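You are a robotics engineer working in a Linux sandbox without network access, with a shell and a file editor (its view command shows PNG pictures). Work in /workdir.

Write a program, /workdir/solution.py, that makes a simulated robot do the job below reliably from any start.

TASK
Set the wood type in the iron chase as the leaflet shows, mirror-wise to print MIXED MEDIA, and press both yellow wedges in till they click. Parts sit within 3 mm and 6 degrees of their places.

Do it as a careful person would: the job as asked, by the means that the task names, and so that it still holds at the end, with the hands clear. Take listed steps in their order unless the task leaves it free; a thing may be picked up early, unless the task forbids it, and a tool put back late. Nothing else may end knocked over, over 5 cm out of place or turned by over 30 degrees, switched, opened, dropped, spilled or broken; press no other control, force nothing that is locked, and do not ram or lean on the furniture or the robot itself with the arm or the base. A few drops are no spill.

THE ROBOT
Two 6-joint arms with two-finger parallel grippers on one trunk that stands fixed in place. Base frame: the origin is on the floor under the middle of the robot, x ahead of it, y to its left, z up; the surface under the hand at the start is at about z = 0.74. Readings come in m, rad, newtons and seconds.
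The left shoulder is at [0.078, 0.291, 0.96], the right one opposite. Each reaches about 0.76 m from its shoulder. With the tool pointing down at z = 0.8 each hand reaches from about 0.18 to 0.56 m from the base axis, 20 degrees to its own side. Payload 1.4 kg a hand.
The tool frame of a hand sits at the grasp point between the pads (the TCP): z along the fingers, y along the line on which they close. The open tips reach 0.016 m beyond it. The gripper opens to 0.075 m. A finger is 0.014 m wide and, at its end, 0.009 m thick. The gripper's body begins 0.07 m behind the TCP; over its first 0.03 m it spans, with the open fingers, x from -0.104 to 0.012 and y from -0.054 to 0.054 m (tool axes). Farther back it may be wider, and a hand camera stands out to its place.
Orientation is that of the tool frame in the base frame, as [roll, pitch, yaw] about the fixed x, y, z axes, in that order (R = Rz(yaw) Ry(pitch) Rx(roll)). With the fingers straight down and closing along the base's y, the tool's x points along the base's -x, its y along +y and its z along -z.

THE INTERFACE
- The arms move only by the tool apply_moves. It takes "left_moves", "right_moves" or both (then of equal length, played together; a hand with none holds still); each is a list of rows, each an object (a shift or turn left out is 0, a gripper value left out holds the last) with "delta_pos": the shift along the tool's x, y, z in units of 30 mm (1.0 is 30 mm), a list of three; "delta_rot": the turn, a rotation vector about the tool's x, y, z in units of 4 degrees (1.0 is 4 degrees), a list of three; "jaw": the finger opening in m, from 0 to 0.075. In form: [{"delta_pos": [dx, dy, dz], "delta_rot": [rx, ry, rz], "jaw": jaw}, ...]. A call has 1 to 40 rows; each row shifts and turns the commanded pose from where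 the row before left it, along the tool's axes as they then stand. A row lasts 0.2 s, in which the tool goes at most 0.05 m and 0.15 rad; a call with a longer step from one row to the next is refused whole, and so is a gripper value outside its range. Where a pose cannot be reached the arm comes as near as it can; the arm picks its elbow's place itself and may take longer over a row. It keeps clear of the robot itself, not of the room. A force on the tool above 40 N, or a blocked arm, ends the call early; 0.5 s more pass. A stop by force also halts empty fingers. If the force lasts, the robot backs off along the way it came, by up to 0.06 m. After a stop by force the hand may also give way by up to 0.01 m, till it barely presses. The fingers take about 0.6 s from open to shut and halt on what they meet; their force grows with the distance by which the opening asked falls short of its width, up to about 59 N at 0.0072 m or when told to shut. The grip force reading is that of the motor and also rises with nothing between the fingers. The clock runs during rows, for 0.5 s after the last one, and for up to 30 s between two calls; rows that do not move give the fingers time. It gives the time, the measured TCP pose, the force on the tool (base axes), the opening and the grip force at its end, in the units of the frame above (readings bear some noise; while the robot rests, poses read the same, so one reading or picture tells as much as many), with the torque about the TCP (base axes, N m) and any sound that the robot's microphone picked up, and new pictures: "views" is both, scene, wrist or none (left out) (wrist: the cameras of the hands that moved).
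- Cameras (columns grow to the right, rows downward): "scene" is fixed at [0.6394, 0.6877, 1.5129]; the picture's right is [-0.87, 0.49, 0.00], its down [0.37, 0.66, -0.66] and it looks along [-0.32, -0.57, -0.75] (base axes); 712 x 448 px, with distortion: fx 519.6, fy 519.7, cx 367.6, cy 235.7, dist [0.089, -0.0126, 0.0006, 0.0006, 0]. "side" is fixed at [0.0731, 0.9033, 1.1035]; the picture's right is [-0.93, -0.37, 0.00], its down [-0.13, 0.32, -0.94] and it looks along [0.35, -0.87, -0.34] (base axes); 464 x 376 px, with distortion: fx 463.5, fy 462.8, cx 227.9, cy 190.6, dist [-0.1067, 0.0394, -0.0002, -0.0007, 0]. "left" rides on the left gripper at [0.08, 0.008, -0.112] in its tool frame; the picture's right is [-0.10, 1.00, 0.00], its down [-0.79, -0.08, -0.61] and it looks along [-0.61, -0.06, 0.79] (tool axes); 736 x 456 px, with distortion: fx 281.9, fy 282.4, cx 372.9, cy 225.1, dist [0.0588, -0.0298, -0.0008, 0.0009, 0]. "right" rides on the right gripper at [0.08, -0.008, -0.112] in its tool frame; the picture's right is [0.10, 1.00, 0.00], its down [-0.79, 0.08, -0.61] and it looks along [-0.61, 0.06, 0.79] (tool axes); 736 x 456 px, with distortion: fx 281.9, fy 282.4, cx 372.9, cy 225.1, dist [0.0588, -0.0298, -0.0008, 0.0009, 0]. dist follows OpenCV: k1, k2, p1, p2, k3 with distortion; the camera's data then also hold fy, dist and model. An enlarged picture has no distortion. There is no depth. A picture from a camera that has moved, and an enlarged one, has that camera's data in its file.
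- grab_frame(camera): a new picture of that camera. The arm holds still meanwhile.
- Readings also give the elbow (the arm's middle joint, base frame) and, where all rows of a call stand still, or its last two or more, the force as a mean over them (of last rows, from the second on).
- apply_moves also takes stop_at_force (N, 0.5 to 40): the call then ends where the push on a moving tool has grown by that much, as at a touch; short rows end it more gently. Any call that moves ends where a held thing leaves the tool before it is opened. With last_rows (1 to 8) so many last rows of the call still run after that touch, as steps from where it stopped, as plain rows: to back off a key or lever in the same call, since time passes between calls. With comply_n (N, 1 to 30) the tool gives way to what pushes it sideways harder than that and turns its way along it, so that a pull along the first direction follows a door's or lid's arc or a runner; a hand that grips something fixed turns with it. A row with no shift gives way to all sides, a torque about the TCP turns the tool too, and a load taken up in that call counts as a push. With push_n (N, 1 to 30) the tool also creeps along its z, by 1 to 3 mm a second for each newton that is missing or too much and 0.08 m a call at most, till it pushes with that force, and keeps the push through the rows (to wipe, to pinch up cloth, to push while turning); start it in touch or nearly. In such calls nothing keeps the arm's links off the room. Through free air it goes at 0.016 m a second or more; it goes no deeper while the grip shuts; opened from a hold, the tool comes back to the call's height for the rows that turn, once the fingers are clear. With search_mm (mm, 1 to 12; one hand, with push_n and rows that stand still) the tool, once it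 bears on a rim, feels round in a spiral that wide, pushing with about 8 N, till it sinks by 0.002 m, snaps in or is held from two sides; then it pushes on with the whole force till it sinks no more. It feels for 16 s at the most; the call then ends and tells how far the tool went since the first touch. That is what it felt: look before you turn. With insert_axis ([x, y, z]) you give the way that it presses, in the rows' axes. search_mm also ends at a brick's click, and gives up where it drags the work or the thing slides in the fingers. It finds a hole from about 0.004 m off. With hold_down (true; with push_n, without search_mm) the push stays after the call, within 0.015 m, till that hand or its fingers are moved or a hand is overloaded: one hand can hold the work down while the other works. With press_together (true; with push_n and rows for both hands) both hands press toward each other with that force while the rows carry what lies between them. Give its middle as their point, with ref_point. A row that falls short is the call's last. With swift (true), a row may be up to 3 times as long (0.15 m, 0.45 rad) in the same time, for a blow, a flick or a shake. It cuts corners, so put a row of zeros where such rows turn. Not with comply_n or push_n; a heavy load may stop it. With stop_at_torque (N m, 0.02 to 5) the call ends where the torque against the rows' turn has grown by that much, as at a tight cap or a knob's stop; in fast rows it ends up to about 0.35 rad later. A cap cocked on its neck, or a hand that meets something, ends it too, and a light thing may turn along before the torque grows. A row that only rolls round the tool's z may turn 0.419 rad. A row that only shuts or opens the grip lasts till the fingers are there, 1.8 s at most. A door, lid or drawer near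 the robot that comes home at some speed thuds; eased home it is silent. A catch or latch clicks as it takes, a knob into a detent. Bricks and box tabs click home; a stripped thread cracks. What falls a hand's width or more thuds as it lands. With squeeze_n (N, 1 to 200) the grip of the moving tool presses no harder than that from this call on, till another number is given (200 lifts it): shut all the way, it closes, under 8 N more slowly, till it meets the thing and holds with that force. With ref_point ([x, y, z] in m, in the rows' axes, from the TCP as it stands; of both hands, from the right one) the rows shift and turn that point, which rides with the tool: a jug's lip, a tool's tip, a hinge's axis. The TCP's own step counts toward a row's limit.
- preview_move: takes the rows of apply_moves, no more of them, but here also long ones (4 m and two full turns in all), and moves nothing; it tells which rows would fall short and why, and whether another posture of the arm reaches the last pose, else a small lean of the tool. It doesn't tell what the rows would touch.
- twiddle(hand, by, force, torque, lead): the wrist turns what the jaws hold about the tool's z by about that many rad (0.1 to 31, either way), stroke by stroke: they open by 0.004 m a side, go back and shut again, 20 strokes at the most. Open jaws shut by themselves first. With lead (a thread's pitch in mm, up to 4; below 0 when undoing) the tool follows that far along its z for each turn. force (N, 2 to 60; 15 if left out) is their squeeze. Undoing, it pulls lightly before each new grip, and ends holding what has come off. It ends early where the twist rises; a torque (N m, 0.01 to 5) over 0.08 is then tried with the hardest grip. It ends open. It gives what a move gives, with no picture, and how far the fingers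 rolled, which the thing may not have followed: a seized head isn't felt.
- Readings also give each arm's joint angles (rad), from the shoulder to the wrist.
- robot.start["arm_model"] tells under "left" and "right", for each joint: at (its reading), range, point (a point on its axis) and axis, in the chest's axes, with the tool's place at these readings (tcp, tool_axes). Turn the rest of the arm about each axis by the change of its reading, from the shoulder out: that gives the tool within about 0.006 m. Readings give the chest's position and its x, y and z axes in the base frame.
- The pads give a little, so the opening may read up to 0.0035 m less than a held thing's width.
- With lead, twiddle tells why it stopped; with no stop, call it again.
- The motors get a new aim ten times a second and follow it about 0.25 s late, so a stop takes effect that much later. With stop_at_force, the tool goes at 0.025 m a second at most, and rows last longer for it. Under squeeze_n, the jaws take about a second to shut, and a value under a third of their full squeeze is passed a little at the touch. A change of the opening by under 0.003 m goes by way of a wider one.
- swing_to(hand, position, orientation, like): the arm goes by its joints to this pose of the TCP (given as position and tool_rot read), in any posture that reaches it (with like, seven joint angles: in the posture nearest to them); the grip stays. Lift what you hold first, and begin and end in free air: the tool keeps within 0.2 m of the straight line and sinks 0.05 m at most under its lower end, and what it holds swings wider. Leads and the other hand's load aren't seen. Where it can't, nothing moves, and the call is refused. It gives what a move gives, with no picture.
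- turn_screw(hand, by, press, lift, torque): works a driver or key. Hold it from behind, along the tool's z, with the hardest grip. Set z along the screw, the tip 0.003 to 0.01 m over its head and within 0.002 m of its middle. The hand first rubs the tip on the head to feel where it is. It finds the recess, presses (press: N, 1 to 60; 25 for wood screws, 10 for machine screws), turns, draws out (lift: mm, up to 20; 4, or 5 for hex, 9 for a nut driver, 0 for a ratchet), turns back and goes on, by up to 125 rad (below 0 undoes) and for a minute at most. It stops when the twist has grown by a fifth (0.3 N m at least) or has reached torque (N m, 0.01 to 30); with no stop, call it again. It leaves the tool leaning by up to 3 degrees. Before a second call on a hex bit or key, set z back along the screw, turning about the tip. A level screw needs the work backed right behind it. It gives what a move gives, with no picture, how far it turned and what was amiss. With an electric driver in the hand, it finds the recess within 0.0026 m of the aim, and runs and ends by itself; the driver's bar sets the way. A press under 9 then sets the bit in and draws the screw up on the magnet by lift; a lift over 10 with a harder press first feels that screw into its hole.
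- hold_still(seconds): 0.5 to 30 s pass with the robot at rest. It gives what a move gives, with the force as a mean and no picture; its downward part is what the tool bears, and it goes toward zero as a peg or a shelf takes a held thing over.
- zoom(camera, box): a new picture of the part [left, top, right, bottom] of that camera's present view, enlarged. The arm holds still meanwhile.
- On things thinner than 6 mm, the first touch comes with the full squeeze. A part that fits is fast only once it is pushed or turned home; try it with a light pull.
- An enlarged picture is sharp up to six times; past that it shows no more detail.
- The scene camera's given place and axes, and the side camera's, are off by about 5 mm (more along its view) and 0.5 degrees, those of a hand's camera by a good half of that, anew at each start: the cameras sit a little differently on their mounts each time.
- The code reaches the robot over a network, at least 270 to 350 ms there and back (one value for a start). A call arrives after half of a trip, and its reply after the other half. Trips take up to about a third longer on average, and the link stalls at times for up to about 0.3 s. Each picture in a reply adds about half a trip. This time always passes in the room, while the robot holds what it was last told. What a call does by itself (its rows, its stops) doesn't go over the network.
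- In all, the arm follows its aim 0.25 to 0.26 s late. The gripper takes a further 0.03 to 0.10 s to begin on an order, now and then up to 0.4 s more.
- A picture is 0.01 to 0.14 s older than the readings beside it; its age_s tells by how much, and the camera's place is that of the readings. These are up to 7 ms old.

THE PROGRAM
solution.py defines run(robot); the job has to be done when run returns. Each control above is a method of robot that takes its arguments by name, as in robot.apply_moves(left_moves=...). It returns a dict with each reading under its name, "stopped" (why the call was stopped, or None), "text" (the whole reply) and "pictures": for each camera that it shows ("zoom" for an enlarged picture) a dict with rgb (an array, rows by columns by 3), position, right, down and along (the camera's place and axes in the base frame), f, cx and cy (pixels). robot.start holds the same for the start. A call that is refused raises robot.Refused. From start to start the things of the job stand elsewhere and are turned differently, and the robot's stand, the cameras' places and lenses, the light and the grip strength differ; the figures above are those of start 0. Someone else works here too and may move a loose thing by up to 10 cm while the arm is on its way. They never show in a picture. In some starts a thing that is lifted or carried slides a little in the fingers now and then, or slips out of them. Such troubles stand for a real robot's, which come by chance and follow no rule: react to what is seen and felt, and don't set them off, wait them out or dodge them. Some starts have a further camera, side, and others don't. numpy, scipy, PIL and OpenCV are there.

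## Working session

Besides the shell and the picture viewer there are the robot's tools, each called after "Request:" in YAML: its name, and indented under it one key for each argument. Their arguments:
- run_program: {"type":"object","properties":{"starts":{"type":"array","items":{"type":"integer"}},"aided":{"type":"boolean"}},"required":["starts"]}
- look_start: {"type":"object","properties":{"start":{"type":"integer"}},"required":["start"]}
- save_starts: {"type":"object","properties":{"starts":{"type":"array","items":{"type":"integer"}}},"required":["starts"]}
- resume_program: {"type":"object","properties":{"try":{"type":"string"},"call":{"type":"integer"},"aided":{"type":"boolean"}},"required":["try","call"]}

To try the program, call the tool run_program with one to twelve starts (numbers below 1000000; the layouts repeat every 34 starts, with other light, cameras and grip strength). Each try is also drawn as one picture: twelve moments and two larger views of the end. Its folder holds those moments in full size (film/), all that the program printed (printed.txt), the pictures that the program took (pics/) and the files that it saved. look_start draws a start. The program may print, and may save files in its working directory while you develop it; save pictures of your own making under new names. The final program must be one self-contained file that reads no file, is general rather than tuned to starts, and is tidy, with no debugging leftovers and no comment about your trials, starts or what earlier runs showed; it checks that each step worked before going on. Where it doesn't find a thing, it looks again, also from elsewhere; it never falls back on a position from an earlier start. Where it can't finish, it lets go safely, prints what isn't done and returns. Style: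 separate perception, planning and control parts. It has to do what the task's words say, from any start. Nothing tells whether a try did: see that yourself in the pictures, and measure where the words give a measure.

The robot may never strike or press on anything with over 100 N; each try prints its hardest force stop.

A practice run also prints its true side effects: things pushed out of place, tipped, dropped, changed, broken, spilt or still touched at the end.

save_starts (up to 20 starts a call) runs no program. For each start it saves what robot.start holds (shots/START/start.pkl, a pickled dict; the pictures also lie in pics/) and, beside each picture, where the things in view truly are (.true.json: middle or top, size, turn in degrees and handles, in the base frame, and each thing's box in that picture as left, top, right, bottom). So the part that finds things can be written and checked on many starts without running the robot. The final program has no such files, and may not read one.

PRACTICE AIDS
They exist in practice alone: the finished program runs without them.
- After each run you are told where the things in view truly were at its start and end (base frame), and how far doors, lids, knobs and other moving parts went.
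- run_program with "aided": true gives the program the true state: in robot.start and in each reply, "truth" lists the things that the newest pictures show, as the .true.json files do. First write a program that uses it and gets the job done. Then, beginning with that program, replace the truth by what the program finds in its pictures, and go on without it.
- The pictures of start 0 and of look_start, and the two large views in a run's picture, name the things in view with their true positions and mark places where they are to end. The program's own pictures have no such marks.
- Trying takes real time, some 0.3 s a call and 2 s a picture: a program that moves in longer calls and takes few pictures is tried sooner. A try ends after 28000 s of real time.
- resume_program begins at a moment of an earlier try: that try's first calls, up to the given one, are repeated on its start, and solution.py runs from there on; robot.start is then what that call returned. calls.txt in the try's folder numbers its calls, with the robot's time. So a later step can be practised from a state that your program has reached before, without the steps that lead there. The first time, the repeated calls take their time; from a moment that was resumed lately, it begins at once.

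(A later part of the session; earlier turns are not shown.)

```bash
cd /workdir; cat src/i_job.py
```

```text
# ======================================================================================
# Control: the job
# ======================================================================================

SURVEY = ((0.27, 0.40, 0.99, 5), (0.30, 0.10, 0.98, -10), (0.36, 0.22, 0.95, -25), (0.30, 0.0, 0.95, -30))
TILES, WIDE_VIEW = ([20, 0, 400, 236], [336, 0, 716, 236]), [70, 0, 666, 369]
YAWS = (0.0, 60 * DEG, -60 * DEG)
SQUEEZE, LET_GO = 9 * MM, 14 * MM
PATIENCE = 30


class Setback(Exception):
    """A step has gone wrong in a way that a new look and a new plan may mend; blame is the grip's share in it."""
    blame = 1.0


class Surprise(Setback):
    """A part is not where or what it was thought to be, which says little against the grip."""
    blame = 0.3


class Stuck(Exception):
    """The job cannot be carried on."""


def survey_pose(side, number):
    x, y, z, yaw = SURVEY[number]
    return upright(x, SIDES[side] * y, z, SIDES[side] * yaw * DEG)


def view_for(kind):
    return WIDE_VIEW if kind is BAR else CLOSE_UP


@dataclass
class Load:
    """A part in a hand: the width that the fingers hold, its pose in the tool's frame, and the tool's pose at taking."""
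    arm: Arm
    part: Part
    width: float
    hold: np.ndarray
    origin: np.ndarray

    def tool_for(self, frame):
        return frame @ inverse(self.hold)

    def grip(self):
        return Grip(inverse(self.hold), self.width, self.width + LET_GO)

    def lift(self):
        """How much higher a deeply gripped part must go in for the fingertips to pass over the rim and the bar."""
        depth = self.part.kind.size[2] - apply(inverse(self.hold), hand_points(0)[:-FAR_POINTS])[:, 2].min()
        return np.clip(depth - 9.5 * MM, 0, 3 * MM) * (self.part.kind is not BAR)

    def points(self):
        """Points of the part in the tool's frame, lowered by as much as it may droop."""
        points = apply(self.hold, self.part.kind.points())
        return points + 0.2 * np.abs(points[:, :1]) * Z


class Typesetter:
    def __init__(self, robot):
        self.arms = [Arm(robot, side) for side in SIDES]
        self.world, self.load, self.clicked = None, None, set()
        self.last_seen, self.sought_in_vain, self.yaws = np.array([0.4, 0.0]), Counter(), itertools.cycle(YAWS)

    # ---- getting about ----

    def make_way_for(self, arm):
        for other in self.arms:
            if other is not arm:
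                self.park(other)

    def park(self, arm):
        if arm.miss(survey_pose(arm.side, 0)) > 0.04:
            self.travel(arm, survey_pose(arm.side, 0))

    def travel(self, arm, tool, jaw=None):
        points, load = hand_points(max(arm.gap, jaw or 0)), self.load
        if load:
            points = np.vstack([points, load.points()])
        for _ in range(3):
            arm.follow(route(arm, arm.tool(), tool, points, self.world, self.world.obstacles(load and load.part)), jaw=jaw)
            self.feel_load()
            if arm.miss(tool) < 15 * MM:
                return
            self.rise(arm, 20 * MM)
        raise Setback("the arm does not get where it should")

    def rise(self, arm, height=HOVER, way=Z):
        arm.follow([pose(height * way) @ arm.tool()], 3 * GENTLE, touching=True)

    # ---- looking ----

    def survey(self):
        """Calibrates both arms on the chase, from afar and then from close by, and takes stock of the table."""
        shots, sightings = [], []
        for arm in self.arms:
            arm.follow([survey_pose(arm.side, 0)])
        for arm in self.arms:
            for number in range(len(SURVEY)):
                if number < 2 or not any(seen.side == arm.side for seen in sightings):
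                    arm.follow([survey_pose(arm.side, number)])
                    pictures = [arm.look(box) for box in (None, *TILES)]
                    shots.append((arm, arm.read_joints(), pictures))
                    sightings += arm.sighting(find_chase(pictures[0], EVERYWHERE))
            arm.follow([survey_pose(arm.side, 0)])
        if not sightings:
            raise Stuck("the chase is nowhere to be seen")
        self.adjust(shots, sightings)
        for arm in self.arms:
            found = plan_poke(self.world, [arm], [25 * MM * Z], [], (0, 180))
            if found:
                self.make_way_for(arm)
                self.travel(arm, self.world.chase @ shift(z=50 * MM) @ found[1])
                sightings += 3 * arm.sighting(self.world.fit_chase(arm.look(WIDE_VIEW), radius=20 * MM))
        self.adjust(shots, sightings)
        for _, _, (_, *tiles) in shots:
            for picture in tiles:
                self.world.scan(picture)

    def adjust(self, shots, sightings):
        """Sets the arms' offsets by the sightings, and builds the world anew from the (arm, joints, pictures) shots."""
        offsets, frame = calibrate(sightings)
        for arm, joints, pictures in shots:
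            arm.offsets = offsets[arm.side]
            for picture in pictures:
                picture.camera = forward(arm.side, joints + arm.offsets) @ arm.mount
        self.world = World(Table([pictures[0] for _, _, pictures in shots]), frame)

    def look_at(self, point, yaw=0.0, box=CLOSE_UP):
        """A picture of the table around the point, or None if no arm can take one."""
        found = viewpoint(self.world, self.arms, point, yaw)
        if not found:
            return None
        arm, tool = found
        self.make_way_for(arm)
        self.travel(arm, tool, WIDEST)
        return arm.look(box)

    def examine(self, point, yaw=0.0):
        picture = self.look_at(point[:2], yaw)
        if picture:
            self.world.observe(picture)

    def search(self, needed):
        """Looks over the table for the missing parts, and from other sides too while the needed kind is not found."""
        world = self.world
        for yaw in YAWS:
            for point in lookouts(world.table, self.last_seen):
                picture = world.missing() and self.look_at(point, yaw)
                if picture:
                    world.observe(picture)
                    world.scan_fallen(picture)
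            if needed not in world.missing() or world.loose(needed):
                self.sought_in_vain = world.missing()
                return
        raise Stuck(f"no {needed.name} is to be seen")

    def find_chase_again(self, arm, picture):
        """Tracks the chase in the picture, or else from higher up."""
        held = self.load and self.load.part
        if not self.world.track_chase(picture, held):
            self.rise(arm, 0.06)
            if not any(self.world.track_chase(arm.look(box), held) for box in (WIDE_VIEW, None)):
                raise Setback("the chase is not where it was")

    def confirm(self, arm, part, afresh=False):
        """Measures a part from close by, if it is in view; afresh, also its neighbours and its kind."""
        world, picture = self.world, arm.look(view_for(part.kind))
        self.last_seen, part.quality = part.middle()[:2], 0.0
        if world.beside_chase(part.middle()) < 0.04:
            world.track_chase(picture)
        if afresh:
            world.review_around(picture, part)
            if not world.recognise(picture, part):
                raise Surprise(f"what seemed a {part.kind.name} is something else")
        if world.share_in_view(picture, part) > IN_VIEW and not world.review(picture, [part]):
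            world.forget(part)
            world.scan(picture)
            raise Surprise(f"the {part.kind.name} is not where it was")

    def proofread(self):
        """Looks over both halves of the chase, and once more at each part that is then in doubt."""
        for x in (0.045, -0.045):
            self.examine(apply(self.world.chase, (x, 0, 0)))
        for part in self.world.inside():
            if not part.quality:
                self.examine(part.middle())

    # ---- holding ----

    def feel_load(self):
        """Notices by the fingers' opening when the part in the hand has been lost."""
        load = self.load
        if load and load.arm.gap < load.width - 5.5 * MM:
            self.last_seen, self.load = load.arm.tool()[:2, 3], None
            self.world.forget(load.part)
            self.rise(load.arm, 25 * MM)
            raise Surprise(f"the {load.part.kind.name} has slipped from the fingers")

    def see_load(self):
        """Measures how the part sits in the fingers, and gives the picture."""
        load = self.load
        picture = load.arm.look(view_for(load.part.kind))
        fit = fit_held(picture, load.part.kind, load.arm.tool(), load.hold, self.world.blockers(load.part))
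        if fit.score > 0.55:
            load.hold = inverse(load.arm.tool()) @ fit.frame
        load.part.frame = load.arm.tool() @ load.hold
        return picture

    def take(self, plan):
        arm, part, grip, expected = plan.arm, plan.part, plan.grip, plan.part.frame
        self.make_way_for(arm)
        self.travel(arm, raised(part.frame @ grip.tool, HOVER), grip.opening)
        self.confirm(arm, part, afresh=True)
        moved = part.kind.apart(part.frame, expected)
        if moved > 18 * MM or np.isinf(taking_costs(arm, part, [grip], self.world, 1.3)[0]):
            raise Surprise(f"the {part.kind.name} lies otherwise than thought")
        try:
            self.close_on(arm, part, grip)
        except Setback:
            arm.set_jaw(grip.opening)
            self.rise(arm)
            part.quality = 0.0
            self.examine(part.middle())
            raise
        hold = squared_up(inverse(arm.tool()) @ part.frame, part.kind)
        self.load, part.place = Load(arm, part, grip.width, hold, arm.tool()), None
        self.rise(arm, CARRY)
        self.feel_load()
        self.see_load()

    def close_on(self, arm, part, grip):
        """Brings the fingers around a part and shuts them; with a slant, the lower one may rest on the mat."""
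        arm.settle(raised(part.frame @ grip.tool, 16 * MM + grip.dip), 4 * MM)
        fit = self.world.measure(arm.look(view_for(part.kind)), part)
        expected, part.frame = part.frame, fit.frame if fit.is_fair() else part.frame
        if part.kind.apart(part.frame, expected) > 10 * MM or (fit.score < 0.4 and fit.share > 0.6):
            raise Surprise(f"the {part.kind.name} lies otherwise than thought")
        tool = part.frame @ grip.tool
        arm.settle(raised(tool, 1.5 * grip.dip), 2 * MM, GENTLE)
        if grip.dip:
            arm.follow([raised(tool, -2 * MM)], GENTLE, touching=True)
        height = arm.tool()[2, 3] - tool[2, 3]
        if arm.miss(raised(tool, height)) > 5 * MM or not -5 * MM < height < 4 * MM + grip.dip:
            raise Setback(f"the fingers do not get around the {part.kind.name}")
        if abs(arm.set_jaw(grip.width - SQUEEZE, pressing=grip.dip > 0) - grip.width + 1.5 * MM) > 3 * MM:
            raise Setback(f"the fingers have missed the {part.kind.name}")

    def let_go(self):
        """Opens the fingers and draws them up along their pads."""
        load, tool = self.load, self.load.arm.tool()
        load.part.frame, load.part.quality, self.load = tool @ load.hold, 0.0, None
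        self.last_seen = load.part.middle()[:2]
        load.arm.set_jaw(load.width + LET_GO)
        self.rise(load.arm, HOVER, unit(Z - tool[2, 1] * tool[:3, 1]))

    def put_down(self, spot):
        load, part = self.load, self.load.part
        self.travel(load.arm, raised(load.tool_for(spot), CARRY))
        self.see_load()
        load.arm.follow([raised(load.tool_for(spot), 12 * MM)], 2 * GENTLE)
        load.arm.follow([raised(load.tool_for(spot), -5 * MM)], GENTLE, touching=True)
        self.feel_load()
        self.let_go()
        stance = part.frame @ part.stance()[0]
        part.frame = raised(levelled(stance), MAT_TOP - stance[2, 3]) @ inverse(part.stance()[0])
        self.confirm(load.arm, part)

    def unload(self):
        """Puts the part in the hand down on a free spot nearby, or else where it came from."""
        load = self.load
        load.part.frame = load.arm.tool() @ load.hold
        spot = nearest_spot(self.world, load.arm, load.part, load.grip())
        self.put_down(load.origin @ load.hold if spot is None else spot)

    def line_up(self, place, flip, planned):
        """Brings the part in the hand over its place, by sight."""
        load, world = self.load, self.world
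        for _ in range(4):
            self.find_chase_again(load.arm, self.see_load())
            if mismatch(load.grip().tool, planned.tool) > 5 * MM and np.isinf(
                    setting_costs(load.arm, place, flip, [load.grip()], world, load.part, 1.3)[0]):
                raise Surprise(f"the {load.part.kind.name} has shifted in the fingers")
            tool = load.tool_for(world.chase @ way_in(world, place, load.lift())[0] @ flip)
            seen_from = load.arm.miss(tool)
            if seen_from > 30 * MM:
                self.travel(load.arm, raised(tool, 12 * MM))
            elif seen_from > 2 * MM:
                load.arm.settle(tool, 2 * MM)
            self.feel_load()
            if seen_from < 20 * MM and load.arm.miss(tool) < 3.5 * MM:
                return
        raise Setback(f"the {load.part.kind.name} cannot be lined up with its place")

    def set_in(self, place, flip, planned):
        """Sets the part in the hand in its place; if it rides up on what it should bear on, once more and lower."""
        load, world, clicks, dive = self.load, self.world, self.load.arm.clicks, 0.0

        def tools():
            return [load.tool_for(world.chase @ frame @ flip) for frame in way_in(world, place, load.lift() - dive)]

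        self.travel(load.arm, raised(tools()[0], 12 * MM))
        for _ in range(2):
            self.line_up(place, flip, planned)
            load.arm.follow(tools()[1:], GENTLE, touching=True)
            self.feel_load()
            world.track_chase(self.see_load(), load.part)
            if place.kind is WEDGE and load.arm.clicks > clicks:
                self.clicked.add(place)
            if place in self.clicked or world.is_seated(load.part, place, 8.5 * MM):
                break
            load.arm.follow([raised(load.arm.tool(), 15 * MM), tools()[0]], 2 * GENTLE, touching=True)
            dive = 3 * MM * (world.offset(load.part, place)[:2, 3].max() > 2 * MM)
        else:
            raise Setback(f"the {load.part.kind.name} does not go in")
        self.let_go()
        load.part.place = place
        self.inspect(load.arm, load.part)

    def inspect(self, arm, part):
        """Checks that a part which has just been handled sits in its place, and the type around it too."""
        place, picture = part.place, arm.look(view_for(part.kind))
        self.find_chase_again(arm, picture)
        part.quality = 0.0
        self.world.review_type(picture)
        if not self.world.holder(place):
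            raise Setback(f"the {part.kind.name} does not sit right")

    # ---- pushing ----

    def poise(self, points, boxes):
        """Brings shut fingertips over the first of some points of the chase; gives the arm and a tool pose for each."""
        found = plan_poke(self.world, self.arms, points, boxes)
        if not found:
            raise Stuck("no hand reaches into the chase")
        arm, way = found
        over = shift(*points[0][:2], 42 * MM) @ way
        self.make_way_for(arm)
        self.travel(arm, raised(self.world.chase @ over, 20 * MM), 0.0)
        if arm.gap > 3 * MM and arm.set_jaw(0.0) > 3 * MM:
            raise Stuck("the fingers do not shut")
        for _ in range(2):
            self.find_chase_again(arm, arm.look(WIDE_VIEW))
            arm.settle(self.world.chase @ over, 2 * MM)
        return arm, [self.world.chase @ pose(point) @ way for point in points]

    def push_bar(self, bar):
        """Pushes the bar up against the far row."""
        lying = inverse(self.world.chase) @ bar.frame
        start = (lying[1, 3] - BAR.size[1] / 2 - BED_HALF[1]) / 2
        points = [np.array([0, y, BED_FLOOR + 5 * MM]) for y in (start, bar.place.frame[1, 3] - 17 * MM)]
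        arm, (down, near) = self.poise(points, self.world.obstacles(bar))
        arm.follow([down, pose(self.world.chase[:3, 1] * 14 * MM) @ near], GENTLE, touching=True)
        arm.follow([down, raised(down, 0.055)], 2 * GENTLE, touching=True)
        arm.set_jaw(WIDEST)
        bar.frame = self.world.chase @ bar.place.frame
        self.inspect(arm, bar)

    def shunt(self, bar):
        """Pushes the bar lengthwise where it lies too near the chase to be gripped."""
        world = self.world
        arm, (down, on) = self.poise(way_to_shunt(world, bar), world.obstacles(bar))
        arm.follow([down, on], GENTLE, touching=True)
        self.rise(arm, 0.055)
        self.last_seen = (bar.middle() + on[:3, 3] - down[:3, 3])[:2]
        world.forget(bar)
        world.failed_grips[BAR].clear()
        self.examine(self.last_seen)

    def press(self, wedge):
        """Presses a wedge down, harder and harder, until it clicks."""
        top = apply(inverse(self.world.chase) @ wedge.frame, WEDGE.size * Z) - 1.5 * MM * X
        arm, (touch,) = self.poise([top], chase_boxes(self.world.chase))
        clicks = arm.clicks
        for depth in (12, 22, 35, 50):
            if arm.clicks == clicks:
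                arm.follow([raised(touch, -depth * MM)], GENTLE, touching=True)
        arm.follow([raised(touch, HOVER)], 3 * GENTLE, touching=True)
        if arm.clicks > clicks:
            self.clicked.add(wedge.place)
        arm.set_jaw(WIDEST)
        self.inspect(arm, wedge)

    # ---- the whole job ----

    def is_done(self, place):
        part = self.world and self.world.holder(place)
        if part and place.kind is BAR:
            beside = sum(other.row == "near" and bool(self.world.holder(other)) for other in PLACES)
            return beside > 2 or self.world.bar_gap(part) < (4 if beside else 2) * MM
        return bool(part) and (place.kind is not WEDGE or place in self.clicked)

    def due(self, places):
        """Those of the places that are not done, but for any in a row that is already locked."""
        locked = [place.row for place in self.clicked]
        return [place for place in places if not self.is_done(place) and place.row not in locked]

    def advance(self, place):
        """One step toward getting a place done."""
        world, part = self.world, self.world.holder(place)
        if part:
            return self.push_bar(part) if place.kind is BAR else self.press(part)
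        world.drop_doubles()
        if world.missing() - self.sought_in_vain or not world.loose(place.kind):
            return self.search(place.kind)
        plan = plan_move(world, self.arms, place)
        if place is BAR_PLACE and (plan is None or world.failed_grips[BAR]) and world.hugs_chase(*world.loose(BAR)):
            return self.shunt(*world.loose(BAR))
        if plan is None:
            for part in world.loose(place.kind):
                world.forget(part)
                self.examine(part.middle(), next(self.yaws))
            raise Setback(f"no grip is found for the {place.kind.name}")
        try:
            self.take(plan)
            if plan.spot is not None:
                return self.put_down(plan.spot)
            self.set_in(place, plan.flip, plan.grip)
        except Setback as setback:
            world.failed_grips[plan.part.kind].append((plan.grip.tool, setback.blame))
            raise
        world.failed_grips[place.kind].clear()

    def complete(self, places):
        """Works at the places, in their order, until a last look finds them all done."""
        most, patience = 0, PATIENCE
        while patience:
            due = self.due(places)
            try:
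                if self.load:
                    self.unload()
                elif due:
                    self.advance(due[0])
                else:
                    self.proofread()
                    if not self.due(places):
                        return
            except Setback as setback:
                print(f"Setback: {setback}.")
            done = sum(map(self.is_done, places))
            most, patience = (done, PATIENCE) if done > most else (most, patience - 1)
        raise Stuck("the work makes no headway")

    def withdraw(self):
        """Empties the hands and takes them away from the work."""
        for _ in range(3):
            with suppress(Setback):
                if self.load:
                    self.unload()
        for arm in self.arms if self.world else []:
            with suppress(Setback):
                self.park(arm)

    def work(self):
        try:
            self.survey()
            self.complete([place for place in PLACES if place.kind is not WEDGE])
            self.complete(PLACES)
        except (Setback, Stuck) as reason:
            print(f"Stopped, since {reason}.")
        self.withdraw()
        undone = [f"{place.kind.name} ({place.row} row)" for place in PLACES if not self.is_done(place)]
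        print(f"Not done: {', '.join(undone)}." if undone else "The type is set and both wedges have clicked.")


def run(robot):
    Typesetter(robot).work()
```

```bash
cd /workdir; sed -n 495,580p runs/031_start41/log.txt | cut -c1-230; echo ...; sed -n 675,700p runs/031_start41/log.txt | cut -c1-230
```

```text
#194 let_go
#195 . move l 3 gap 53.7 F [-2.6, 0.8, -0.3]
#196 . move l 6 gap 53.7 F [-1.6, 1.4, -1.6]
#197 fit_chase -> score 0.88 share 0.35
#197 track_chase True [0.3 -0. 1.3 0.2 0.1 -0.1]
#197 measure -> SET letter I score 0.81 share 0.78 change [0. 0.1 -0.3 -0.2 0.1 0. ]
#197 measure -> SET letter E score 0.87 share 0.68 change [-0.7 0.5 -0.3 0.5 1.4 0.4]
#197 measure -> SET letter M score 0.95 share 0.83 change [-0. 0.1 -0.1 -0.3 -0.2 -0.1]
#197 measure -> SET letter X score 0.89 share 0.83 change [0. -0. -0.2 -0.3 -0.5 0. ]
#197 measure -> SET blue star score 0.84 share 0.84 change [-0.5 0.1 -0.3 0.3 -0. -0.4]
#197 measure -> SET letter M score 0.81 share 1.00 change [0.1 -0.8 -2.5 -1.1 -2.8 0.8]
#197 inspect -> letter M inchase(44.1 -29.2 6.1 | -0.4 0.1 y0.4) TRUE(44.0 -28.5 5.5 | tilt 0 y1) place [45.4 -27.9]
#197 advance ==== 9 letter E cpu 91
#197 plan_move -> letter E left cost 1.8 pitch +35 tool(x[-0.8 0. -0.6] y[0. 1. 0.]) open 56 (517.4 -76.7 747.3 | 1.9 2.1 y-76.6) DIRECT
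#197 take letter E
#198 . move l 14 gap 55.7 F [-0.1, 0.1, 0.2]
#199 measure -> letter E score 0.97 share 1.00 change [14.2 15.3 3.6 -2. -3.4 -1.2]
#199 measure -> letter E score 0.97 share 1.00 change [14.2 15.3 3.6 -2. -3.4 -1.2]
#199 !! Surprise the letter E lies otherwise than thought
#199 advance ==== 9 letter E cpu 92
#199 plan_move -> letter E right cost 2.3 pitch +15 tool(x[-0. -1. -0.3] y[-1. 0. 0.]) open 41 (535.5 -87.2 750.9 | -0.2 -1.2 y-77.8) to (480.0 -32.5 746.0 | 0.0 -0.0 y-40.0)
#199 take letter E
#200 . move l 19 gap 55.7 F [3.6, 1.6, 1.7]
#201 . move r 15 gap 41.2 F [-8.1, -3.8, -0.6]
#202 measure -> letter E score 0.00 share 0.00 change [0. 0. 0. 0. 0. 0.]
#202 measure -> letter E score 0.00 share 0.00 change [0. 0. 0. 0. 0. 0.]
#202 forget -> letter E inchase(3.0 -201.0 3.3 | -0.3 -1.0 y-76.2) TRUE(8.7 -190.8 0.5 | tilt 0 y-75)
#202 forget -> letter E inchase(3.0 -201.0 3.3 | -0.3 -1.0 y-76.2) TRUE(8.7 -190.8 0.5 | tilt 0 y-75)
#202 identify -> letter E 0.94 1.00 (516.1 -76.5 746.4 | 1.9 2.1 y-76.6)
#202 admit -> letter E score 0.94 share 1.00 (516.1 -76.5 746.4 | 1.9 2.1 y-76.6) ADDED
#202 !! Surprise the letter E is not where it was
#202 advance ==== 9 letter E cpu 94
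#202 plan_move -> letter E right cost 2.0 pitch +0 tool(x[-1. 0. 0.] y[0. 1. 0.]) open 56 (516.1 -76.5 746.4 | 1.9 2.1 y-76.6) to (445.0 2.5 746.0 | 0.0 -0.0 y-60.0)
#202 take letter E
#203 . move r 16 gap 56.1 F [5.8, 1.8, -0.4]
#204 measure -> letter E score 0.90 share 1.00 change [3.3 -0.6 2.1 0.1 0.7 -0.8]
#204 identify -> letter E 0.90 1.00 (516.1 -80.0 748.4 | 1.7 2.7 y-77.5)
#204 measure -> letter E score 0.90 share 1.00 change [3.3 -0.6 2.1 0.1 0.7 -0.8]
#205 . move r 4 gap 56.1 F [0.5, -0.3, 2.4]
#205 settle -> [-0.9 -1. 0.6 -0.3 -0. -0. ]
#206 measure -> letter E score 0.90 share 1.00 change [0.8 -0.7 -0.8 0. 0.1 -0. ]
#207 . move r 5 gap 56.1 F [2.5, 0.9, 0.3]
#207 settle -> [-1.1 -0.3 -0.1 0.1 0.3 -0.1]
#208 . move r 3 gap 38.6 F [2.1, 0.7, 0.0]
#209 . move r 5 gap 38.6 F [-1.7, 0.3, -2.3]
#210 fit_held -> score 0.89 share 0.76 change [-0.4 0.2 1.3 0.4 0. 0.1]
#210 put_down
#211 . move r 5 gap 38.6 F [2.2, 1.2, 0.6]
#212 fit_held -> score 0.87 share 0.76 change [0. 0. -0.1 0.1 0. 0.1]
#213 . move r 5 gap 38.6 F [0.0, 1.3, 0.4]
#214 . move r 5 gap 38.6 F [2.7, 1.8, 3.0]
#214 let_go
#215 . move r 3 gap 53.5 F [-3.3, -2.3, 0.0]
#216 . move r 4 gap 53.5 F [-1.1, 0.1, -2.4]
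#217 measure -> letter E score 0.89 share 1.00 change [-1.8 0.8 2.5 2.1 2.5 0. ]
#217 advance ==== 9 letter E cpu 96
#217 plan_move -> letter E left cost 0.9 pitch +20 tool(x[-0.9 0. -0.3] y[0. 1. 0.]) open 56 (445.6 6.0 748.5 | 2.1 2.5 y-59.8) DIRECT
#217 take letter E
#218 . move r 16 gap 53.5 F [3.2, -1.3, 1.3]
#219 . move l 16 gap 55.7 F [-4.9, 3.9, 0.6]
#220 measure -> yellow wedge score 0.97 share 1.00 change [-24.5 -12.2 -1. 6.2 2.7 -0.3]
#220 measure -> letter E score 0.00 share 0.00 change [0. 0. 0. 0. 0. 0.]
#220 measure -> letter E score 0.00 share 0.00 change [0. 0. 0. 0. 0. 0.]
#220 forget -> letter E inchase(-89.5 -110.4 1.4 | 2.0 2.8 y-58.2) TRUE(-60.1 -112.2 0.5 | tilt 0 y-58)
#220 forget -> letter E inchase(-89.5 -110.4 1.4 | 2.0 2.8 y-58.2) TRUE(-60.1 -112.2 0.5 | tilt 0 y-58)
#220 identify -> letter E 0.90 0.97 (470.7 -6.5 746.8 | -1.2 -1.0 y-60.6)
#220 admit -> letter E score 0.90 share 0.97 (470.7 -6.5 746.8 | -1.2 -1.0 y-60.6) ADDED
#220 !! Surprise the letter E is not where it was
#220 advance ==== 9 letter E cpu 97
#220 plan_move -> letter E left cost 1.2 pitch +20 tool(x[-0.9 0. -0.3] y[0. 1. 0.]) open 56 (470.7 -6.5 746.8 | -1.2 -1.0 y-60.6) DIRECT
#220 take letter E
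#221 . move l 3 gap 55.7 F [-1.8, 0.8, 0.2]
#222 measure -> yellow wedge score 0.97 share 1.00 change [0.8 -1.6 0.5 0.2 0.2 -0.1]
#222 measure -> letter E score 0.91 share 1.00 change [-1.2 2.3 0.9 0.8 -0.2 0.8]
#222 identify -> letter E 0.91 1.00 (472.2 -4.3 747.6 | -0.3 -1.1 y-59.7)
#222 measure -> letter E score 0.91 share 1.00 change [-1.2 2.3 0.9 0.8 -0.2 0.8]
#223 . move l 4 gap 55.7 F [-1.7, 0.3, 0.6]
#223 settle -> [0.5 2.7 -0.9 0.6 0.3 0.1]
#224 measure -> letter E score 0.96 share 1.00 change [-0.4 0.8 -0.3 0.1 0.1 0.1]
#225 . move l 5 gap 55.7 F [0.2, 0.0, 1.1]
#225 settle -> [-0.7 0. -0.4 0.3 0.4 -0.2]
#226 . move l 3 gap 38.6 F [-2.0, 0.6, -0.2]
#227 . move l 5 gap 38.6 F [1.2, -0.4, -1.9]
#228 fit_held -> score 0.96 share 0.79 change [0.2 -0. 0.1 0.1 -0. -0. ]
#228 set_in (14.9 -27.9 5.0 | 0.0 -0.0 y0.0)
#229 . move l 11 gap 38.6 F [2.4, -0.5, 0.8]
...
#275 measure -> SET letter X score 0.92 share 0.76 change [0.1 0.1 -0.2 0. 0. 0. ]
#275 measure -> SET blue star score 0.89 share 0.87 change [-0.3 -0.1 -0.1 0. 0.3 0.1]
#275 measure -> SET letter D score 0.85 share 0.83 change [-0.1 -0.2 0.3 -0.3 -0.1 -0.2]
#275 measure -> SET letter M score 0.98 share 0.89 change [-0. 0. -0.1 0. 0.1 -0. ]
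#275 inspect -> letter D inchase(-12.9 -28.8 6.4 | -0.4 -0.4 y-0.6) TRUE(-13.0 -28.5 5.5 | tilt 0 y0) place [-11.6 -27.9]
#275 advance ==== 11 letter I cpu 102
#275 plan_move -> letter I left cost 1.6 pitch +30 tool(x[0.9 -0. -0.5] y[-0. -1. 0.]) open 56 (358.7 -160.7 745.9 | 0.4 -2.4 y75.2) DIRECT
#275 take letter I
#276 . move l 18 gap 55.5 F [-0.9, 0.1, 0.6]
#277 measure -> letter I score 0.93 share 1.00 change [-9.3 -17. 5. -0.5 4.1 -0.9]
#277 identify -> letter I 0.93 1.00 (372.7 -174.2 750.6 | -0.0 2.0 y74.2)
#277 measure -> letter I score 0.93 share 1.00 change [-9.3 -17. 5. -0.5 4.1 -0.9]
#277 !! Surprise the letter I lies otherwise than thought
#277 advance ==== 11 letter I cpu 104
#277 plan_move -> letter I left cost 2.1 pitch +30 tool(x[0.9 -0. -0.5] y[-0. -1. 0.]) open 56 (372.8 -174.2 750.5 | -0.1 1.7 y74.3) DIRECT
#277 take letter I
#278 . move l 2 gap 55.5 F [-6.5, 6.9, 0.5]
#279 measure -> letter I score 0.90 share 1.00 change [2. -2. 1. 0.1 0.5 -0.1]
#279 identify -> letter I 0.90 1.00 (375.2 -172.9 751.3 | 0.1 2.2 y74.2)
#279 measure -> letter I score 0.90 share 1.00 change [2. -2. 1. 0.1 0.5 -0.1]
#280 . move l 6 gap 55.5 F [-2.6, 3.1, 1.9]
#280 settle -> [0.7 -1. -0.7 0.3 0.2 0. ]
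#281 measure -> letter I score 0.86 share 1.00 change [0.1 -0. -0.1 0.2 0.5 -0.2]
#282 . move l 8 gap 55.5 F [-0.2, 0.0, 0.1]
#282 settle -> [0.3 0.4 0.9 0.4 0.2 -0.1]
#283 . move l 3 gap 38.7 F [-0.6, 1.4, -0.1]
```

```bash
cd /workdir; cat src/e_world.py; cat exp/dev.py; cat exp/drop.py
```

```text
# ======================================================================================
# Perception: the table and what lies on it
# ======================================================================================

EVERYWHERE = np.ones(MAP_SHAPE, bool)
LEAFLET_SLOPE, SURE, IN_VIEW = 58 * DEG, 0.72, 0.35


def share_of_views(views, test):
    """For each cell of the map, the share of the views showing it in which its colour passes the test."""
    passed = sum((test(*np.moveaxis(colours, -1, 0)) & seen).astype(float) for colours, seen in views)
    return passed / np.maximum(sum(seen.astype(float) for _, seen in views), 1)


class Table:
    """The mat, with its x axis toward the leaflet, and the leaflet's leaning stand as a box."""

    def __init__(self, pictures):
        views = [overhead(picture, MAT_TOP) for picture in pictures]
        self.green = share_of_views(views, is_green)
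        mask = cv2.morphologyEx((self.green > 0.4).astype(np.uint8), cv2.MORPH_OPEN, np.ones((5, 5)))
        _, labels, stats, _ = cv2.connectedComponentsWithStats(cv2.dilate(mask, np.ones((15, 15))))
        cells = MAP_POINTS[(labels == 1 + stats[1:, cv2.CC_STAT_AREA].argmax()) & (mask > 0)]
        middle, size, angle = cv2.minAreaRect(cells.astype(np.float32))
        self.mat = shift(*middle, MAT_TOP) @ turn(Z, wrap(angle * DEG, np.pi / 2))
        self.half = np.sort(size) / 2
        ahead, aside = np.moveaxis((MAP_POINTS - middle) @ self.mat[:2, :2], -1, 0)
        white = share_of_views(views, lambda r, g, b: (b > 0.76 * r) & (r > 130) & (g < 1.1 * r)) > 0.4
        white = cv2.morphologyEx(white.astype(np.uint8), cv2.MORPH_OPEN, np.ones((5, 5))) > 0
        white &= (np.abs(ahead - self.half[0] - 0.04) < 0.06) & (np.abs(aside) < self.half[1])
        foot, left, right = self.half[0], self.half[1], -self.half[1]
        if white.sum() > 200:
            foot = np.percentile(ahead[white], 2)
            right, left = np.percentile(aside[white & (ahead < foot + 0.03)], (0.5, 99.5)) + (-0.02, 0.02)
        self.stand = (self.mat @ shift(foot) @ turn(Y, -LEAFLET_SLOPE),
                      np.array([-0.02, right, -0.3]), np.array([0.34, left, 0]))
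        behind = (ahead > foot + 5 * MM) & (aside > right - 0.06) & (aside < left + 0.06)
        self.region = (np.abs(ahead) < self.half[0] + 0.11) & (np.abs(aside) < self.half[1] + 0.11) & ~behind

    def inset(self, points):
        """How far points lie inside the mat's edge."""
        return (self.half - np.abs(apply(inverse(self.mat), points)[..., :2])).min(-1)


@dataclass(eq=False)
class Part:
    """A part, where it was last seen and how well, and the place that it has taken."""
    kind: Kind
    frame: np.ndarray
    quality: float = 0.0
    place: Place = None

    def middle(self):
        return apply(self.frame, self.kind.size * (0, 0, 0.5))

    def box(self, margin=0.0):
        return self.kind.box(self.frame, margin)

    def stance(self):
        """The frame under the part that is turned as the part is, but for quarter turns that bring z up."""
        up = np.abs(self.frame[2, :3]).argmax()
        z_axis = np.eye(3)[up] * np.sign(self.frame[2, up])
        y_axis = X if up == 1 else Y
        way = pose(matrix=np.c_[np.cross(y_axis, z_axis), y_axis, z_axis])
        size = np.abs(way[:3, :3]).T @ self.kind.size
        return shift(z=self.kind.size[2] / 2) @ way @ shift(z=-size[2] / 2), size

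    def has_fallen(self):
        return self.stance()[0][2, 2] < 0.5

    def overlaps(self, others):
        return any(box_distance(other.box(), self.middle()) <= 0 for other in others)

    def crowds(self, others):
        corners = apply(self.frame, self.kind.points())
        return any(box_distance(other.box(), corners).min() < 20 * MM for other in others)


def view_quality(picture, point):
    """Pixels to a millimetre on a level face at the point, in the direction where they are fewest."""
    return picture.detail(point) * max(unit(picture.camera[:3, 3] - point)[2], 0)


class World:
    """All that is known about the things on the table, and for each kind the grips that have failed on it."""

    def __init__(self, table, chase):
        self.table, self.chase, self.parts, self.failed_grips = table, chase, [], defaultdict(list)

    # ---- what is where ----

    def missing(self):
        return NEEDED - Counter(part.kind for part in self.parts)

    def holder(self, place):
        return next((part for part in self.parts if part.place is place), None)

    def loose(self, kind=None):
        return [part for part in self.parts if part.place is None and kind in (None, part.kind)]

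    def forget(self, part):
        self.parts = [other for other in self.parts if other is not part]

    def drop_doubles(self):
        """Loose parts that take up the same room as another are one with it; the best seen is kept."""
        for part in sorted(self.loose(), key=lambda part: part.quality):
            if part.overlaps(other for other in self.parts if other is not part):
                self.forget(part)

    def beside_chase(self, point):
        """How far a point is from the chase, seen from above; negative over it."""
        return (np.abs(apply(inverse(self.chase), point)[:2]) - CHASE.size[:2] / 2).max()

    def hugs_chase(self, bar):
        """Whether the bar lies on the mat with no room for a finger between it and the chase, at either end."""
        return all(5 * MM < self.beside_chase(apply(bar.frame, end * X)) < 26 * MM for end in (-0.07, 0.07))

    def inside(self):
        return [part for part in self.parts if self.beside_chase(part.middle()) < 0]

    def floors(self, point):
        """The heights at which a part near the point may rest."""
        if self.beside_chase(point) > 10 * MM:
            return [MAT_TOP - MM]
        return self.chase[2, 3] + np.array([BED_FLOOR, CHASE.size[2], 28 * MM])

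    def offset(self, part, place):
        return inverse(self.chase @ place.frame) @ part.frame

    def is_seated(self, part, place, highest=6 * MM):
        """Whether a part is down in the chase, so near the place that its neighbours will push it home."""
        off = self.offset(part, place)
        underside = apply(off, np.c_[rectangle(*part.kind.size[:2]), np.zeros(4)])
        return (part.kind is place.kind and underside[:, 2].max() < highest + (part.kind is WEDGE) * 2 * MM
                and -9 * MM < off[0, 3] < 5 * MM and abs(off[1, 3]) < (30 if part.kind is BAR else 6) * MM
                and off[2, 2] > 0.9 and abs(wrap(heading(off), part.kind.period)) < 9 * DEG)

    def row_part(self, place, way):
        """The parts that are set before (-1) or after (1) a place in its row, the nearest first."""
        others = PLACES[PLACES.index(place)::way][1:]
        return [self.holder(other) for other in others if other.row == place.row and self.holder(other)]

    def lag(self, place):
        """By how much the row before a place falls short of being closed up."""
        return max([0.0] + [-self.offset(part, part.place)[0, 3] for part in self.row_part(place, -1)[:1]])

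    def bar_gap(self, bar):
        """The widest gap between the bar and where it lies when it bears on a closed-up far row."""
        return -apply(self.offset(bar, bar.place), [(-0.09, 0, 0), (0.09, 0, 0)])[:, 1].min()

    def blockers(self, but=None):
        """Boxes that may hide a part's edges from a camera; those of the bar are lost where type touches it."""
        walls = [(frame, low + 0.7 * MM, high - 0.7 * MM) for frame, low, high in chase_boxes(self.chase)[1:]]
        margin = 1.5 * MM if but and but.kind is BAR else -0.7 * MM
        return walls + [part.box(margin) for part in self.parts if part is not but]

    def obstacles(self, but=None):
        """Boxes that the hand has to keep clear of; set type counts as deeper, so that no finger rubs along it."""
        return chase_boxes(self.chase) + [
            part.box(np.array([0, 3 * MM, 0]) if part.place and part.kind is not BAR else 0.0)
            for part in self.parts if part is not but]

    # ---- learning from pictures ----

    def fit_chase(self, picture, held=None, radius=12 * MM):
        into, inside = inverse(self.chase), [part for part in self.inside() if part is not held]
        outline = CHASE.outline.carrying([part.kind.box(into @ part.frame, 0.5 * MM) for part in inside])
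        blockers = [part.box(0.5 * MM) for part in self.parts if part not in inside]
        fit = refit_long(picture, outline, self.chase, radius, stiffness(5, 1.2), blockers)
        if fit.score < SURE:
            guess = find_chase(picture, self.table.region).frame
            fit = max(fit, refit_long(picture, outline, guess, radius, stiffness(5, 1.2), blockers),
                      key=lambda fit: fit.score)
        return fit

    def track_chase(self, picture, held=None):
        """Corrects the chase's pose, and with it that of the parts inside; False if it is not seen."""
        fit = self.fit_chase(picture, held)
        change = to_twist(inverse(self.chase) @ fit.frame)
        near = np.linalg.norm(change[:3]) < 10 * MM and np.linalg.norm(change[3:]) < 3 * DEG
        if fit.score < (0.6 if near else SURE) or fit.share < (0.1 if near else 0.3):
            return False
        for part in self.inside():
            if part is not held:
                part.frame = fit.frame @ inverse(self.chase) @ part.frame
        self.chase = fit.frame
        return True

    def measure(self, picture, part):
        """Fits a part afresh near its known pose; a set part is taken to have moved only on good evidence."""
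        blockers, unmoved = self.blockers(part), Fit(part.frame)
        if part.kind is BAR:
            belief = stiffness((6, 4, 2), (0.7, 1.5, 3)) if part.place else stiffness((12, 6, 4), (2, 2, 4))
            start = levelled(part.frame) if lean(part.frame) < 6 * DEG else part.frame
            return refit_long(picture, BAR.outline, start, (5 if part.place else 14) * MM, belief, blockers)
        if part.place:
            unmoved = refit(picture, part.kind, part.frame, 6 * MM, stiffness(3, 3), blockers)
            if unmoved.score > SURE:
                return unmoved
        fit = refit(picture, part.kind, part.frame, 16 * MM, stiffness(6, 4), blockers, swing=6 * DEG)
        if 0.4 < fit.score < 0.8:
            fit = try_leaning(picture, part.kind, fit, blockers)
        return fit if fit.score > unmoved.score + 0.08 else unmoved

    def share_in_view(self, picture, part):
        return visible_edges(picture, part.kind.outline, part.frame, self.blockers(part)).share

    def review(self, picture, parts):
        """Measures those of the parts that are in view and lists the ones seen.

        A loose part that is missed is forgotten at once.  A set one that is missed, or seems out of
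        its place, is at first only doubted, by a quality of nil.
        """
        seen = []
        for part in list(parts):
            quality, share = view_quality(picture, part.middle()), self.share_in_view(picture, part)
            if quality < min(0.8 * part.quality, 0.9) or share < IN_VIEW:
                continue
            fit, trusted = self.measure(picture, part), part.place and part.quality
            strayed = trusted and not self.is_seated(Part(part.kind, fit.frame), part.place)
            if fit.is_fair() and not strayed:
                if quality > 0.7 * part.quality or distance(fit.frame, part.frame) > 8 * MM:
                    part.frame, part.quality = fit.frame, quality
                seen.append(part)
            elif quality > 0.7 and share > 0.6:
                if not trusted:
                    self.forget(part)
                part.quality = 0.0
        return seen

    def review_around(self, picture, part):
        """Measures a part's loose neighbours even if they were once seen better, so that their distances are right."""
        neighbours = [other for other in self.loose() if other is not part and distance(other.frame, part.frame) < 0.12]
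        for other in neighbours:
            other.quality = min(other.quality, 0.7)
        self.review(picture, neighbours)

    def review_type(self, picture):
        """Settles, by a picture in which the chase has been tracked, which parts are in their places."""
        for part in self.review(picture, self.inside()[::-1]):
            part.place = next((place for place in PLACES
                               if self.is_seated(part, place) and self.holder(place) in (None, part)), None)
        for place in PLACES:
            if place.kind in self.missing() and not self.holder(place):
                part = Part(place.kind, self.chase @ place.frame, place=place)
                fit = self.measure(picture, part)
                if self.is_seated(Part(place.kind, fit.frame), place) and self.admit(picture, place.kind, fit, IN_VIEW):
                    self.parts[-1].place = place

    def observe(self, picture):
        """Takes in all that a picture from close by shows."""
        if visible_edges(picture, CHASE.outline, self.chase).share > 0.2 and self.track_chase(picture):
            self.review_type(picture)
        inside = self.inside()
        self.review(picture, [part for part in self.parts if part not in inside])
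        self.scan(picture)

    def recognise(self, picture, part):
        """Tries all kinds and turns on a loose part; False if it has turned out to be of another kind."""
        if part.kind is BAR or part.place:
            return True
        known, blockers, point = self.measure(picture, part), self.blockers(part), part.middle() + 10 * MM * Z
        options = [identify(picture, point, SMALL_KINDS, self.floors(point), blockers)]
        if part.has_fallen() and part.kind is not WEDGE:
            options.append((part.kind, identify_fallen(picture, point, part.kind, self.floors(point), blockers)))
        kind, fit = max(options, key=lambda option: evidence(picture, *option))
        gain = evidence(picture, kind, fit) - evidence(picture, part.kind, known)
        if gain > (0.02 if shows_figure(picture, kind, fit.frame) else 0.15) and fit.score > SURE and fit.share > 0.5:
            if kind is not part.kind:
                self.forget(part)
                self.admit(picture, kind, fit)
                return False
            part.frame = nearest_alike(kind, fit.frame, part.frame)
        return True

    def novelties(self, picture, least_quality):
        """Points at which the picture shows something unknown, as long as small parts are missing."""
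        tried, known = [], None
        while known != len(self.parts):
            known = len(self.parts)
            for point in lumps(picture, self.table.region, [part.box(3 * MM) for part in self.loose()]):
                if (set(self.missing()) - {BAR} and view_quality(picture, point) > least_quality
                        and all(box_distance(part.box(), point - 10 * MM * Z) > 4 * MM for part in self.loose())
                        and all(np.linalg.norm(point - other) > 8 * MM for other in tried)):
                    tried.append(point)
                    yield point

    def scan(self, picture):
        """Looks for the missing parts wherever the picture shows something that is not yet known."""
        if BAR in self.missing():
            self.admit(picture, BAR, find_bar(picture, self.table.region, self.blockers()))
        for point in self.novelties(picture, 0.45):
            wanted = [kind for kind in self.missing() if kind is not BAR]
            self.admit(picture, *identify(picture, point, wanted, self.floors(point), self.blockers()))

    def scan_fallen(self, picture):
        """Looks likewise for missing parts that have fallen over, or that lean on something near."""
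        for point in self.novelties(picture, 1.0):
            kinds, floors, blockers = list(self.missing() - Counter([BAR])), self.floors(point), self.blockers()
            fits = [(kind, identify_fallen(picture, point, kind, floors, blockers))
                    for kind in kinds if kind is not WEDGE]
            if min(box_distance(box, point) for box in blockers) < 30 * MM:
                fits.append(identify_leaning(picture, point, kinds, floors[0], blockers))
            for kind, fit in sorted(fits, key=lambda entry: -entry[1].score):
                if self.admit(picture, kind, fit):
                    break

    def admit(self, picture, kind, fit, least_share=0.55):
        """Adds a well-fitted part if there is room for it, and says whether it did.

        A leaning one must fit better than others, above all an I, for which any dark stripe may pass.
        """
        leaning = (12 if kind is LETTER_I else 22) < lean(fit.frame) / DEG < 72
        if fit.score < SURE + 0.08 * leaning or fit.share < least_share:
            return False
        part = Part(kind, fit.frame, view_quality(picture, fit.frame[:3, 3]))
        if part.overlaps(self.parts):
            return False
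        self.parts.append(part)
        return True
# ---- development logging (not part of the final program) ----
import pickle, time, traceback, functools
np.set_printoptions(precision=1, suppress=True, linewidth=200)
_U = np.r_[[1e3] * 3, [1 / DEG] * 3]
_S = dict(t=0, call=0, truth=[], depth=0, ts=None, shots=[])
_F = open('log.txt', 'w')
def log(*a):
    print('#%d' % _S['call'], ' '.join(' '.join(map(str, a)).split()).replace('[ ', '[') if 'Traceback' not in str(a[0]) else a[0], file=_F, flush=True)
def _fmt(f): 
    return '(%.1f %.1f %.1f | %.1f %.1f y%.1f)' % (*f[:3, 3] * 1e3, np.arcsin(f[2, 1]) / DEG, -np.arcsin(f[2, 0]) / DEG, heading(f) / DEG)
def _true_in_chase(kind, est):
    T = _S['truth']; C = [t for t in T if t['name'] == 'iron chase'] or _S.get('lastC')
    if not C: return ''
    _S['lastC'] = C
    Cf = shift(*C[0]['centre']) @ turn(Z, C[0]['yaw'] * DEG) @ shift(z=-.008); best = None
    for t in T:
        if kind.name.lower() in t['name']:
            h = kind.size[2] + (.002 if 'block' in t['name'] else 0)
            f = inverse(Cf) @ shift(*t['centre']) @ turn(Z, t['yaw'] * DEG) @ shift(z=-h / 2)
            d = np.linalg.norm(f[:3, 3] - est[:3, 3])
            if best is None or d < best[0]: best = (d, f, t)
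    return '' if best is None else 'TRUE(%.1f %.1f %.1f | tilt %d y%.0f)' % (*best[1][:3, 3] * 1e3, best[2]['tilt'], heading(best[1]) / DEG)
def _part(part):
    w = _S['ts'].world; e = inverse(w.chase) @ part.frame
    return part.kind.name + ' inchase' + _fmt(e) + ' ' + _true_in_chase(part.kind, e)
class _Robot:
    def __init__(s, r): s.r = r; s.start = r.start; s.Refused = r.Refused; _S['truth'] = r.start.get('truth', [])
    def __getattr__(s, n):
        def f(**k):
            r = getattr(s.r, n)(**k); _S['call'] += 1; _S['t'] = r.get('time_s', _S['t'])
            if r.get('truth') and r.get('pictures'):
                T = r['truth']; _S['truth'] = T['things'] if isinstance(T, dict) else T
            if n == 'apply_moves':
                side = 'left' if 'left_moves' in k else 'right'
                extra = [l for l in r['text'].splitlines() if not l.startswith(('time_s', 'left_', 'right_', 'chest', 'truth')) and 'joints allow' not in l]
                log('. move', side[0], len(k[side + '_moves']), 'gap %.1f' % (r[side + '_finger_gap'] * 1e3), 'F', r[side + '_contact_force'], r['stopped'] or '', ' / '.join(extra)[:260])
            return r
        return f
def _wrap(cls, name, before=None, after=None):
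    orig = getattr(cls, name) if cls else globals()[name]
    @functools.wraps(orig)
    def f(*a, **k):
        if before: log(name, before(*a, **k)); _S['depth'] += 1
        try: r = orig(*a, **k)
        except (Setback, Stuck) as e:
            if not hasattr(e, 'logged'): log('!!', type(e).__name__, e); e.logged = 1
            raise
        finally:
            if before: _S['depth'] -= 1
        if after:
            t = after(r, *a, **k)
            if t: log(name, '->', t)
        return r
    setattr(cls, name, f) if cls else globals().__setitem__(name, f)
def _gd(p):
    if p is None: return 'None'
    g = p.grip; x = g.tool[:3, 0]
    return '%s %s cost %.1f pitch %+d tool(x%s y%s) open %.0f %s %s' % (p.part.kind.name, p.arm.side, p.cost, round(np.degrees(-np.arcsin(x[2]))), g.tool[:3, 0], g.tool[:3, 1], g.opening * 1e3, _fmt(p.part.frame), 'DIRECT' if p.spot is None else 'to ' + _fmt(p.spot))
def _shot(r, arm, *a, **k):
    w = _S['ts'].world
    _S['shots'].append(dict(call=_S['call'], side=arm.side, tool=arm.tool(), camera=r.camera.copy(), gap=arm.gap, truth=_S['truth'], chase=w and w.chase.copy(),
        parts=w and [(p.kind.name, p.frame.copy(), p.quality, p.place and PLACES.index(p.place)) for p in w.parts]))
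    pickle.dump(dict(shots=_S['shots'], table=w and {k: v for k, v in w.table.__dict__.items() if k != 'green'}), open('shots.pkl', 'wb'))
_wrap(None, 'plan_move', after=lambda r, *a: _gd(r))
_wrap(None, 'fit_held', after=lambda r, pic, kind, tool, hold, *a: 'score %.2f share %.2f change %s' % (r.score, r.share, to_twist(inverse(hold) @ inverse(tool) @ r.frame) * _U))
_wrap(None, 'calibrate', after=lambda r, s: '%d sightings %s %s %s' % (len(s), r[0]['left'] / DEG, r[0]['right'] / DEG, _fmt(r[1])))
_wrap(None, 'route', after=lambda r, *a: 'vias %d' % (len(r) - 1) if len(r) > 1 else '')
_wrap(Arm, 'look', after=_shot)
_wrap(Arm, 'settle', after=lambda r, arm, tool, *a, **k: '%s' % (difference(arm.tool(), tool) * _U))
_wrap(World, 'measure', after=lambda r, w, pic, part: '%s%s score %.2f share %.2f change %s' % ('SET ' * bool(part.place), part.kind.name, r.score, r.share, to_twist(inverse(part.frame) @ r.frame) * _U))
_wrap(World, 'fit_chase', after=lambda r, *a, **k: 'score %.2f share %.2f' % (r.score, r.share))
_wrap(None, 'identify', after=lambda r, *a: '%s %.2f %.2f %s' % (r[0] and r[0].name, r[1].score, r[1].share, _fmt(r[1].frame)) if r[1].score > .6 else '')
_wrap(World, 'admit', after=lambda r, w, pic, kind, fit, *a: '%s score %.2f share %.2f %s %s' % (kind and kind.name, fit.score, fit.share, _fmt(fit.frame), 'ADDED') if w.parts and w.parts[-1].frame is fit.frame else '')
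_o_send = Arm.send; _S['sends'] = []
def _send(arm, aims, jaw=None):
    import sys
    rec = dict(call=_S['call'] + 1, side=arm.side, before=arm.read_joints(), aim0=solve(arm.side, arm.aim)[0], aims=solve(arm.side, np.array(aims))[0], state=arm.play.state.copy(),
               touching=sys._getframe(1).f_locals.get('touching'), by=sys._getframe(2).f_code.co_name, loaded=bool(_S['ts'].load))
    r = _o_send(arm, aims, jaw); _S['sends'].append(dict(rec, after=arm.read_joints(), done=r, t=_S['t'])); pickle.dump(_S['sends'], open('sends.pkl', 'wb')); return r
Arm.send = _send
_o_tc = World.track_chase
def _tc(w, pic, held=None):
    c = w.chase; r = _o_tc(w, pic, held); log('track_chase', r, to_twist(inverse(c) @ w.chase) * _U, _part(held) if held else ''); return r
World.track_chase = _tc
for _n in ('survey', 'search', 'shunt', 'push_bar', 'let_go', 'put_down', 'line_up', 'press', 'proofread', 'unload'): _wrap(Typesetter, _n, before=lambda *a, **k: '')
_wrap(Typesetter, 'look_at', before=lambda s, p, *a: p * 1e3)
_wrap(Typesetter, 'take', before=lambda s, p: p.part.kind.name)
_wrap(Typesetter, 'advance', before=lambda s, p: '==== %d %s cpu %.0f' % (PLACES.index(p), p.kind.name, time.process_time()))
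_wrap(Typesetter, 'set_in', before=lambda s, p, *a: _fmt(p.frame))
_wrap(Typesetter, 'inspect', after=lambda r, s, arm, part: '%s place %s' % (_part(part), part.place and part.place.frame[:2, 3] * 1e3))
_wrap(World, 'forget', after=lambda r, w, part: _part(part))
_wrap(None, 'identify_fallen', after=lambda r, pic, pt, kind, *a: '%s %.2f %.2f %s z%s' % (kind.name, r.score, r.share, _fmt(r.frame), r.frame[:3, 2]) if r.score > .55 else '')
_o_rt = World.review_type
def _rt(w, pic):
    before = {p: p.place for p in w.parts}; _o_rt(w, pic)
    for p in w.parts:
        if before.get(p) is not p.place: log('PLACE', p.place and PLACES.index(p.place), _part(p))
World.review_type = _rt
_o_init = Typesetter.__init__
def _init(s, robot): _S['ts'] = s; _o_init(s, robot)
Typesetter.__init__ = _init
_o_run = run
_o_survey = Typesetter.survey
def _survey(s):
    _o_survey(s)
    if _S.get('resumed'): s.proofread()
Typesetter.survey = _survey
def run(robot):
    robot = _Robot(robot)
    if 'left' not in robot.start.get('pictures', {}):
        _S['resumed'] = True; robot.start = dict(robot.start, pictures={s: robot.grab_frame(camera=s)['pictures'][s] for s in SIDES})
    try: _o_run(robot)
    except Exception:
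        log(traceback.format_exc()); print('CRASH', traceback.format_exc()[-300:])
    log('END cpu %.0f' % time.process_time())
# ---- development only: lets parts fall on purpose, to exercise the recovery ----
import sys
_DR = dict(rng=None, left=5, mode=None)
_o_take = Typesetter.take
def _take(s, plan):
    if _DR['rng'] is None: _DR['rng'] = np.random.default_rng(int(abs(plan.arm.robot.start['left_position'][0]) * 1e4) + _SALT)
    _DR['mode'] = None
    _o_take(s, plan)
    if _DR['left'] and _DR['rng'].random() < .27:
        _DR['mode'] = _DR['rng'].choice(_MODES); _DR['left'] -= 1
Typesetter.take = _take
_o_send2 = Arm.send
def _send2(arm, aims, jaw=None):
    ts, mode = _S['ts'], _DR['mode']
    if not (mode and ts.load and sys._getframe(2).f_code.co_name == 'travel'): return _o_send(arm, aims, jaw) if 0 else _o_send2(arm, aims, jaw)
    _DR['mode'] = None; log('DROP', mode, ts.load.part.kind.name)
    n = max(1, int(len(aims) * dict(lift=0, tip=0, mid=.5, late=.85, over=1)[mode]))
    _o_send2(arm, aims[:n]); here = arm.aim
    if mode == 'tip':
        ways = [raised(about(here[:3, 3], turn(here[:3, 1], a * DEG)) @ here, .03) for a in (-55, 55, -45, 45)]
        ways = [w for w in ways if np.isfinite(strain(arm, w[None], .05, ts.world, ts.world.obstacles(ts.load.part), .3)[0])]
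        if ways: _o_send2(arm, [raised(here, .03), ways[0]])
    _o_send2(arm, [arm.aim] * 2, ts.load.width + .02); _o_send2(arm, [arm.aim] * 3, ts.load.width - SQUEEZE)
    if mode == 'tip': _o_send2(arm, [raised(here, .03)])
    arm.aim = arm.read
    return False
Arm.send = _send2
_SALT, _MODES = 0, ['lift', 'mid', 'mid', 'late', 'late', 'over', 'over']
```

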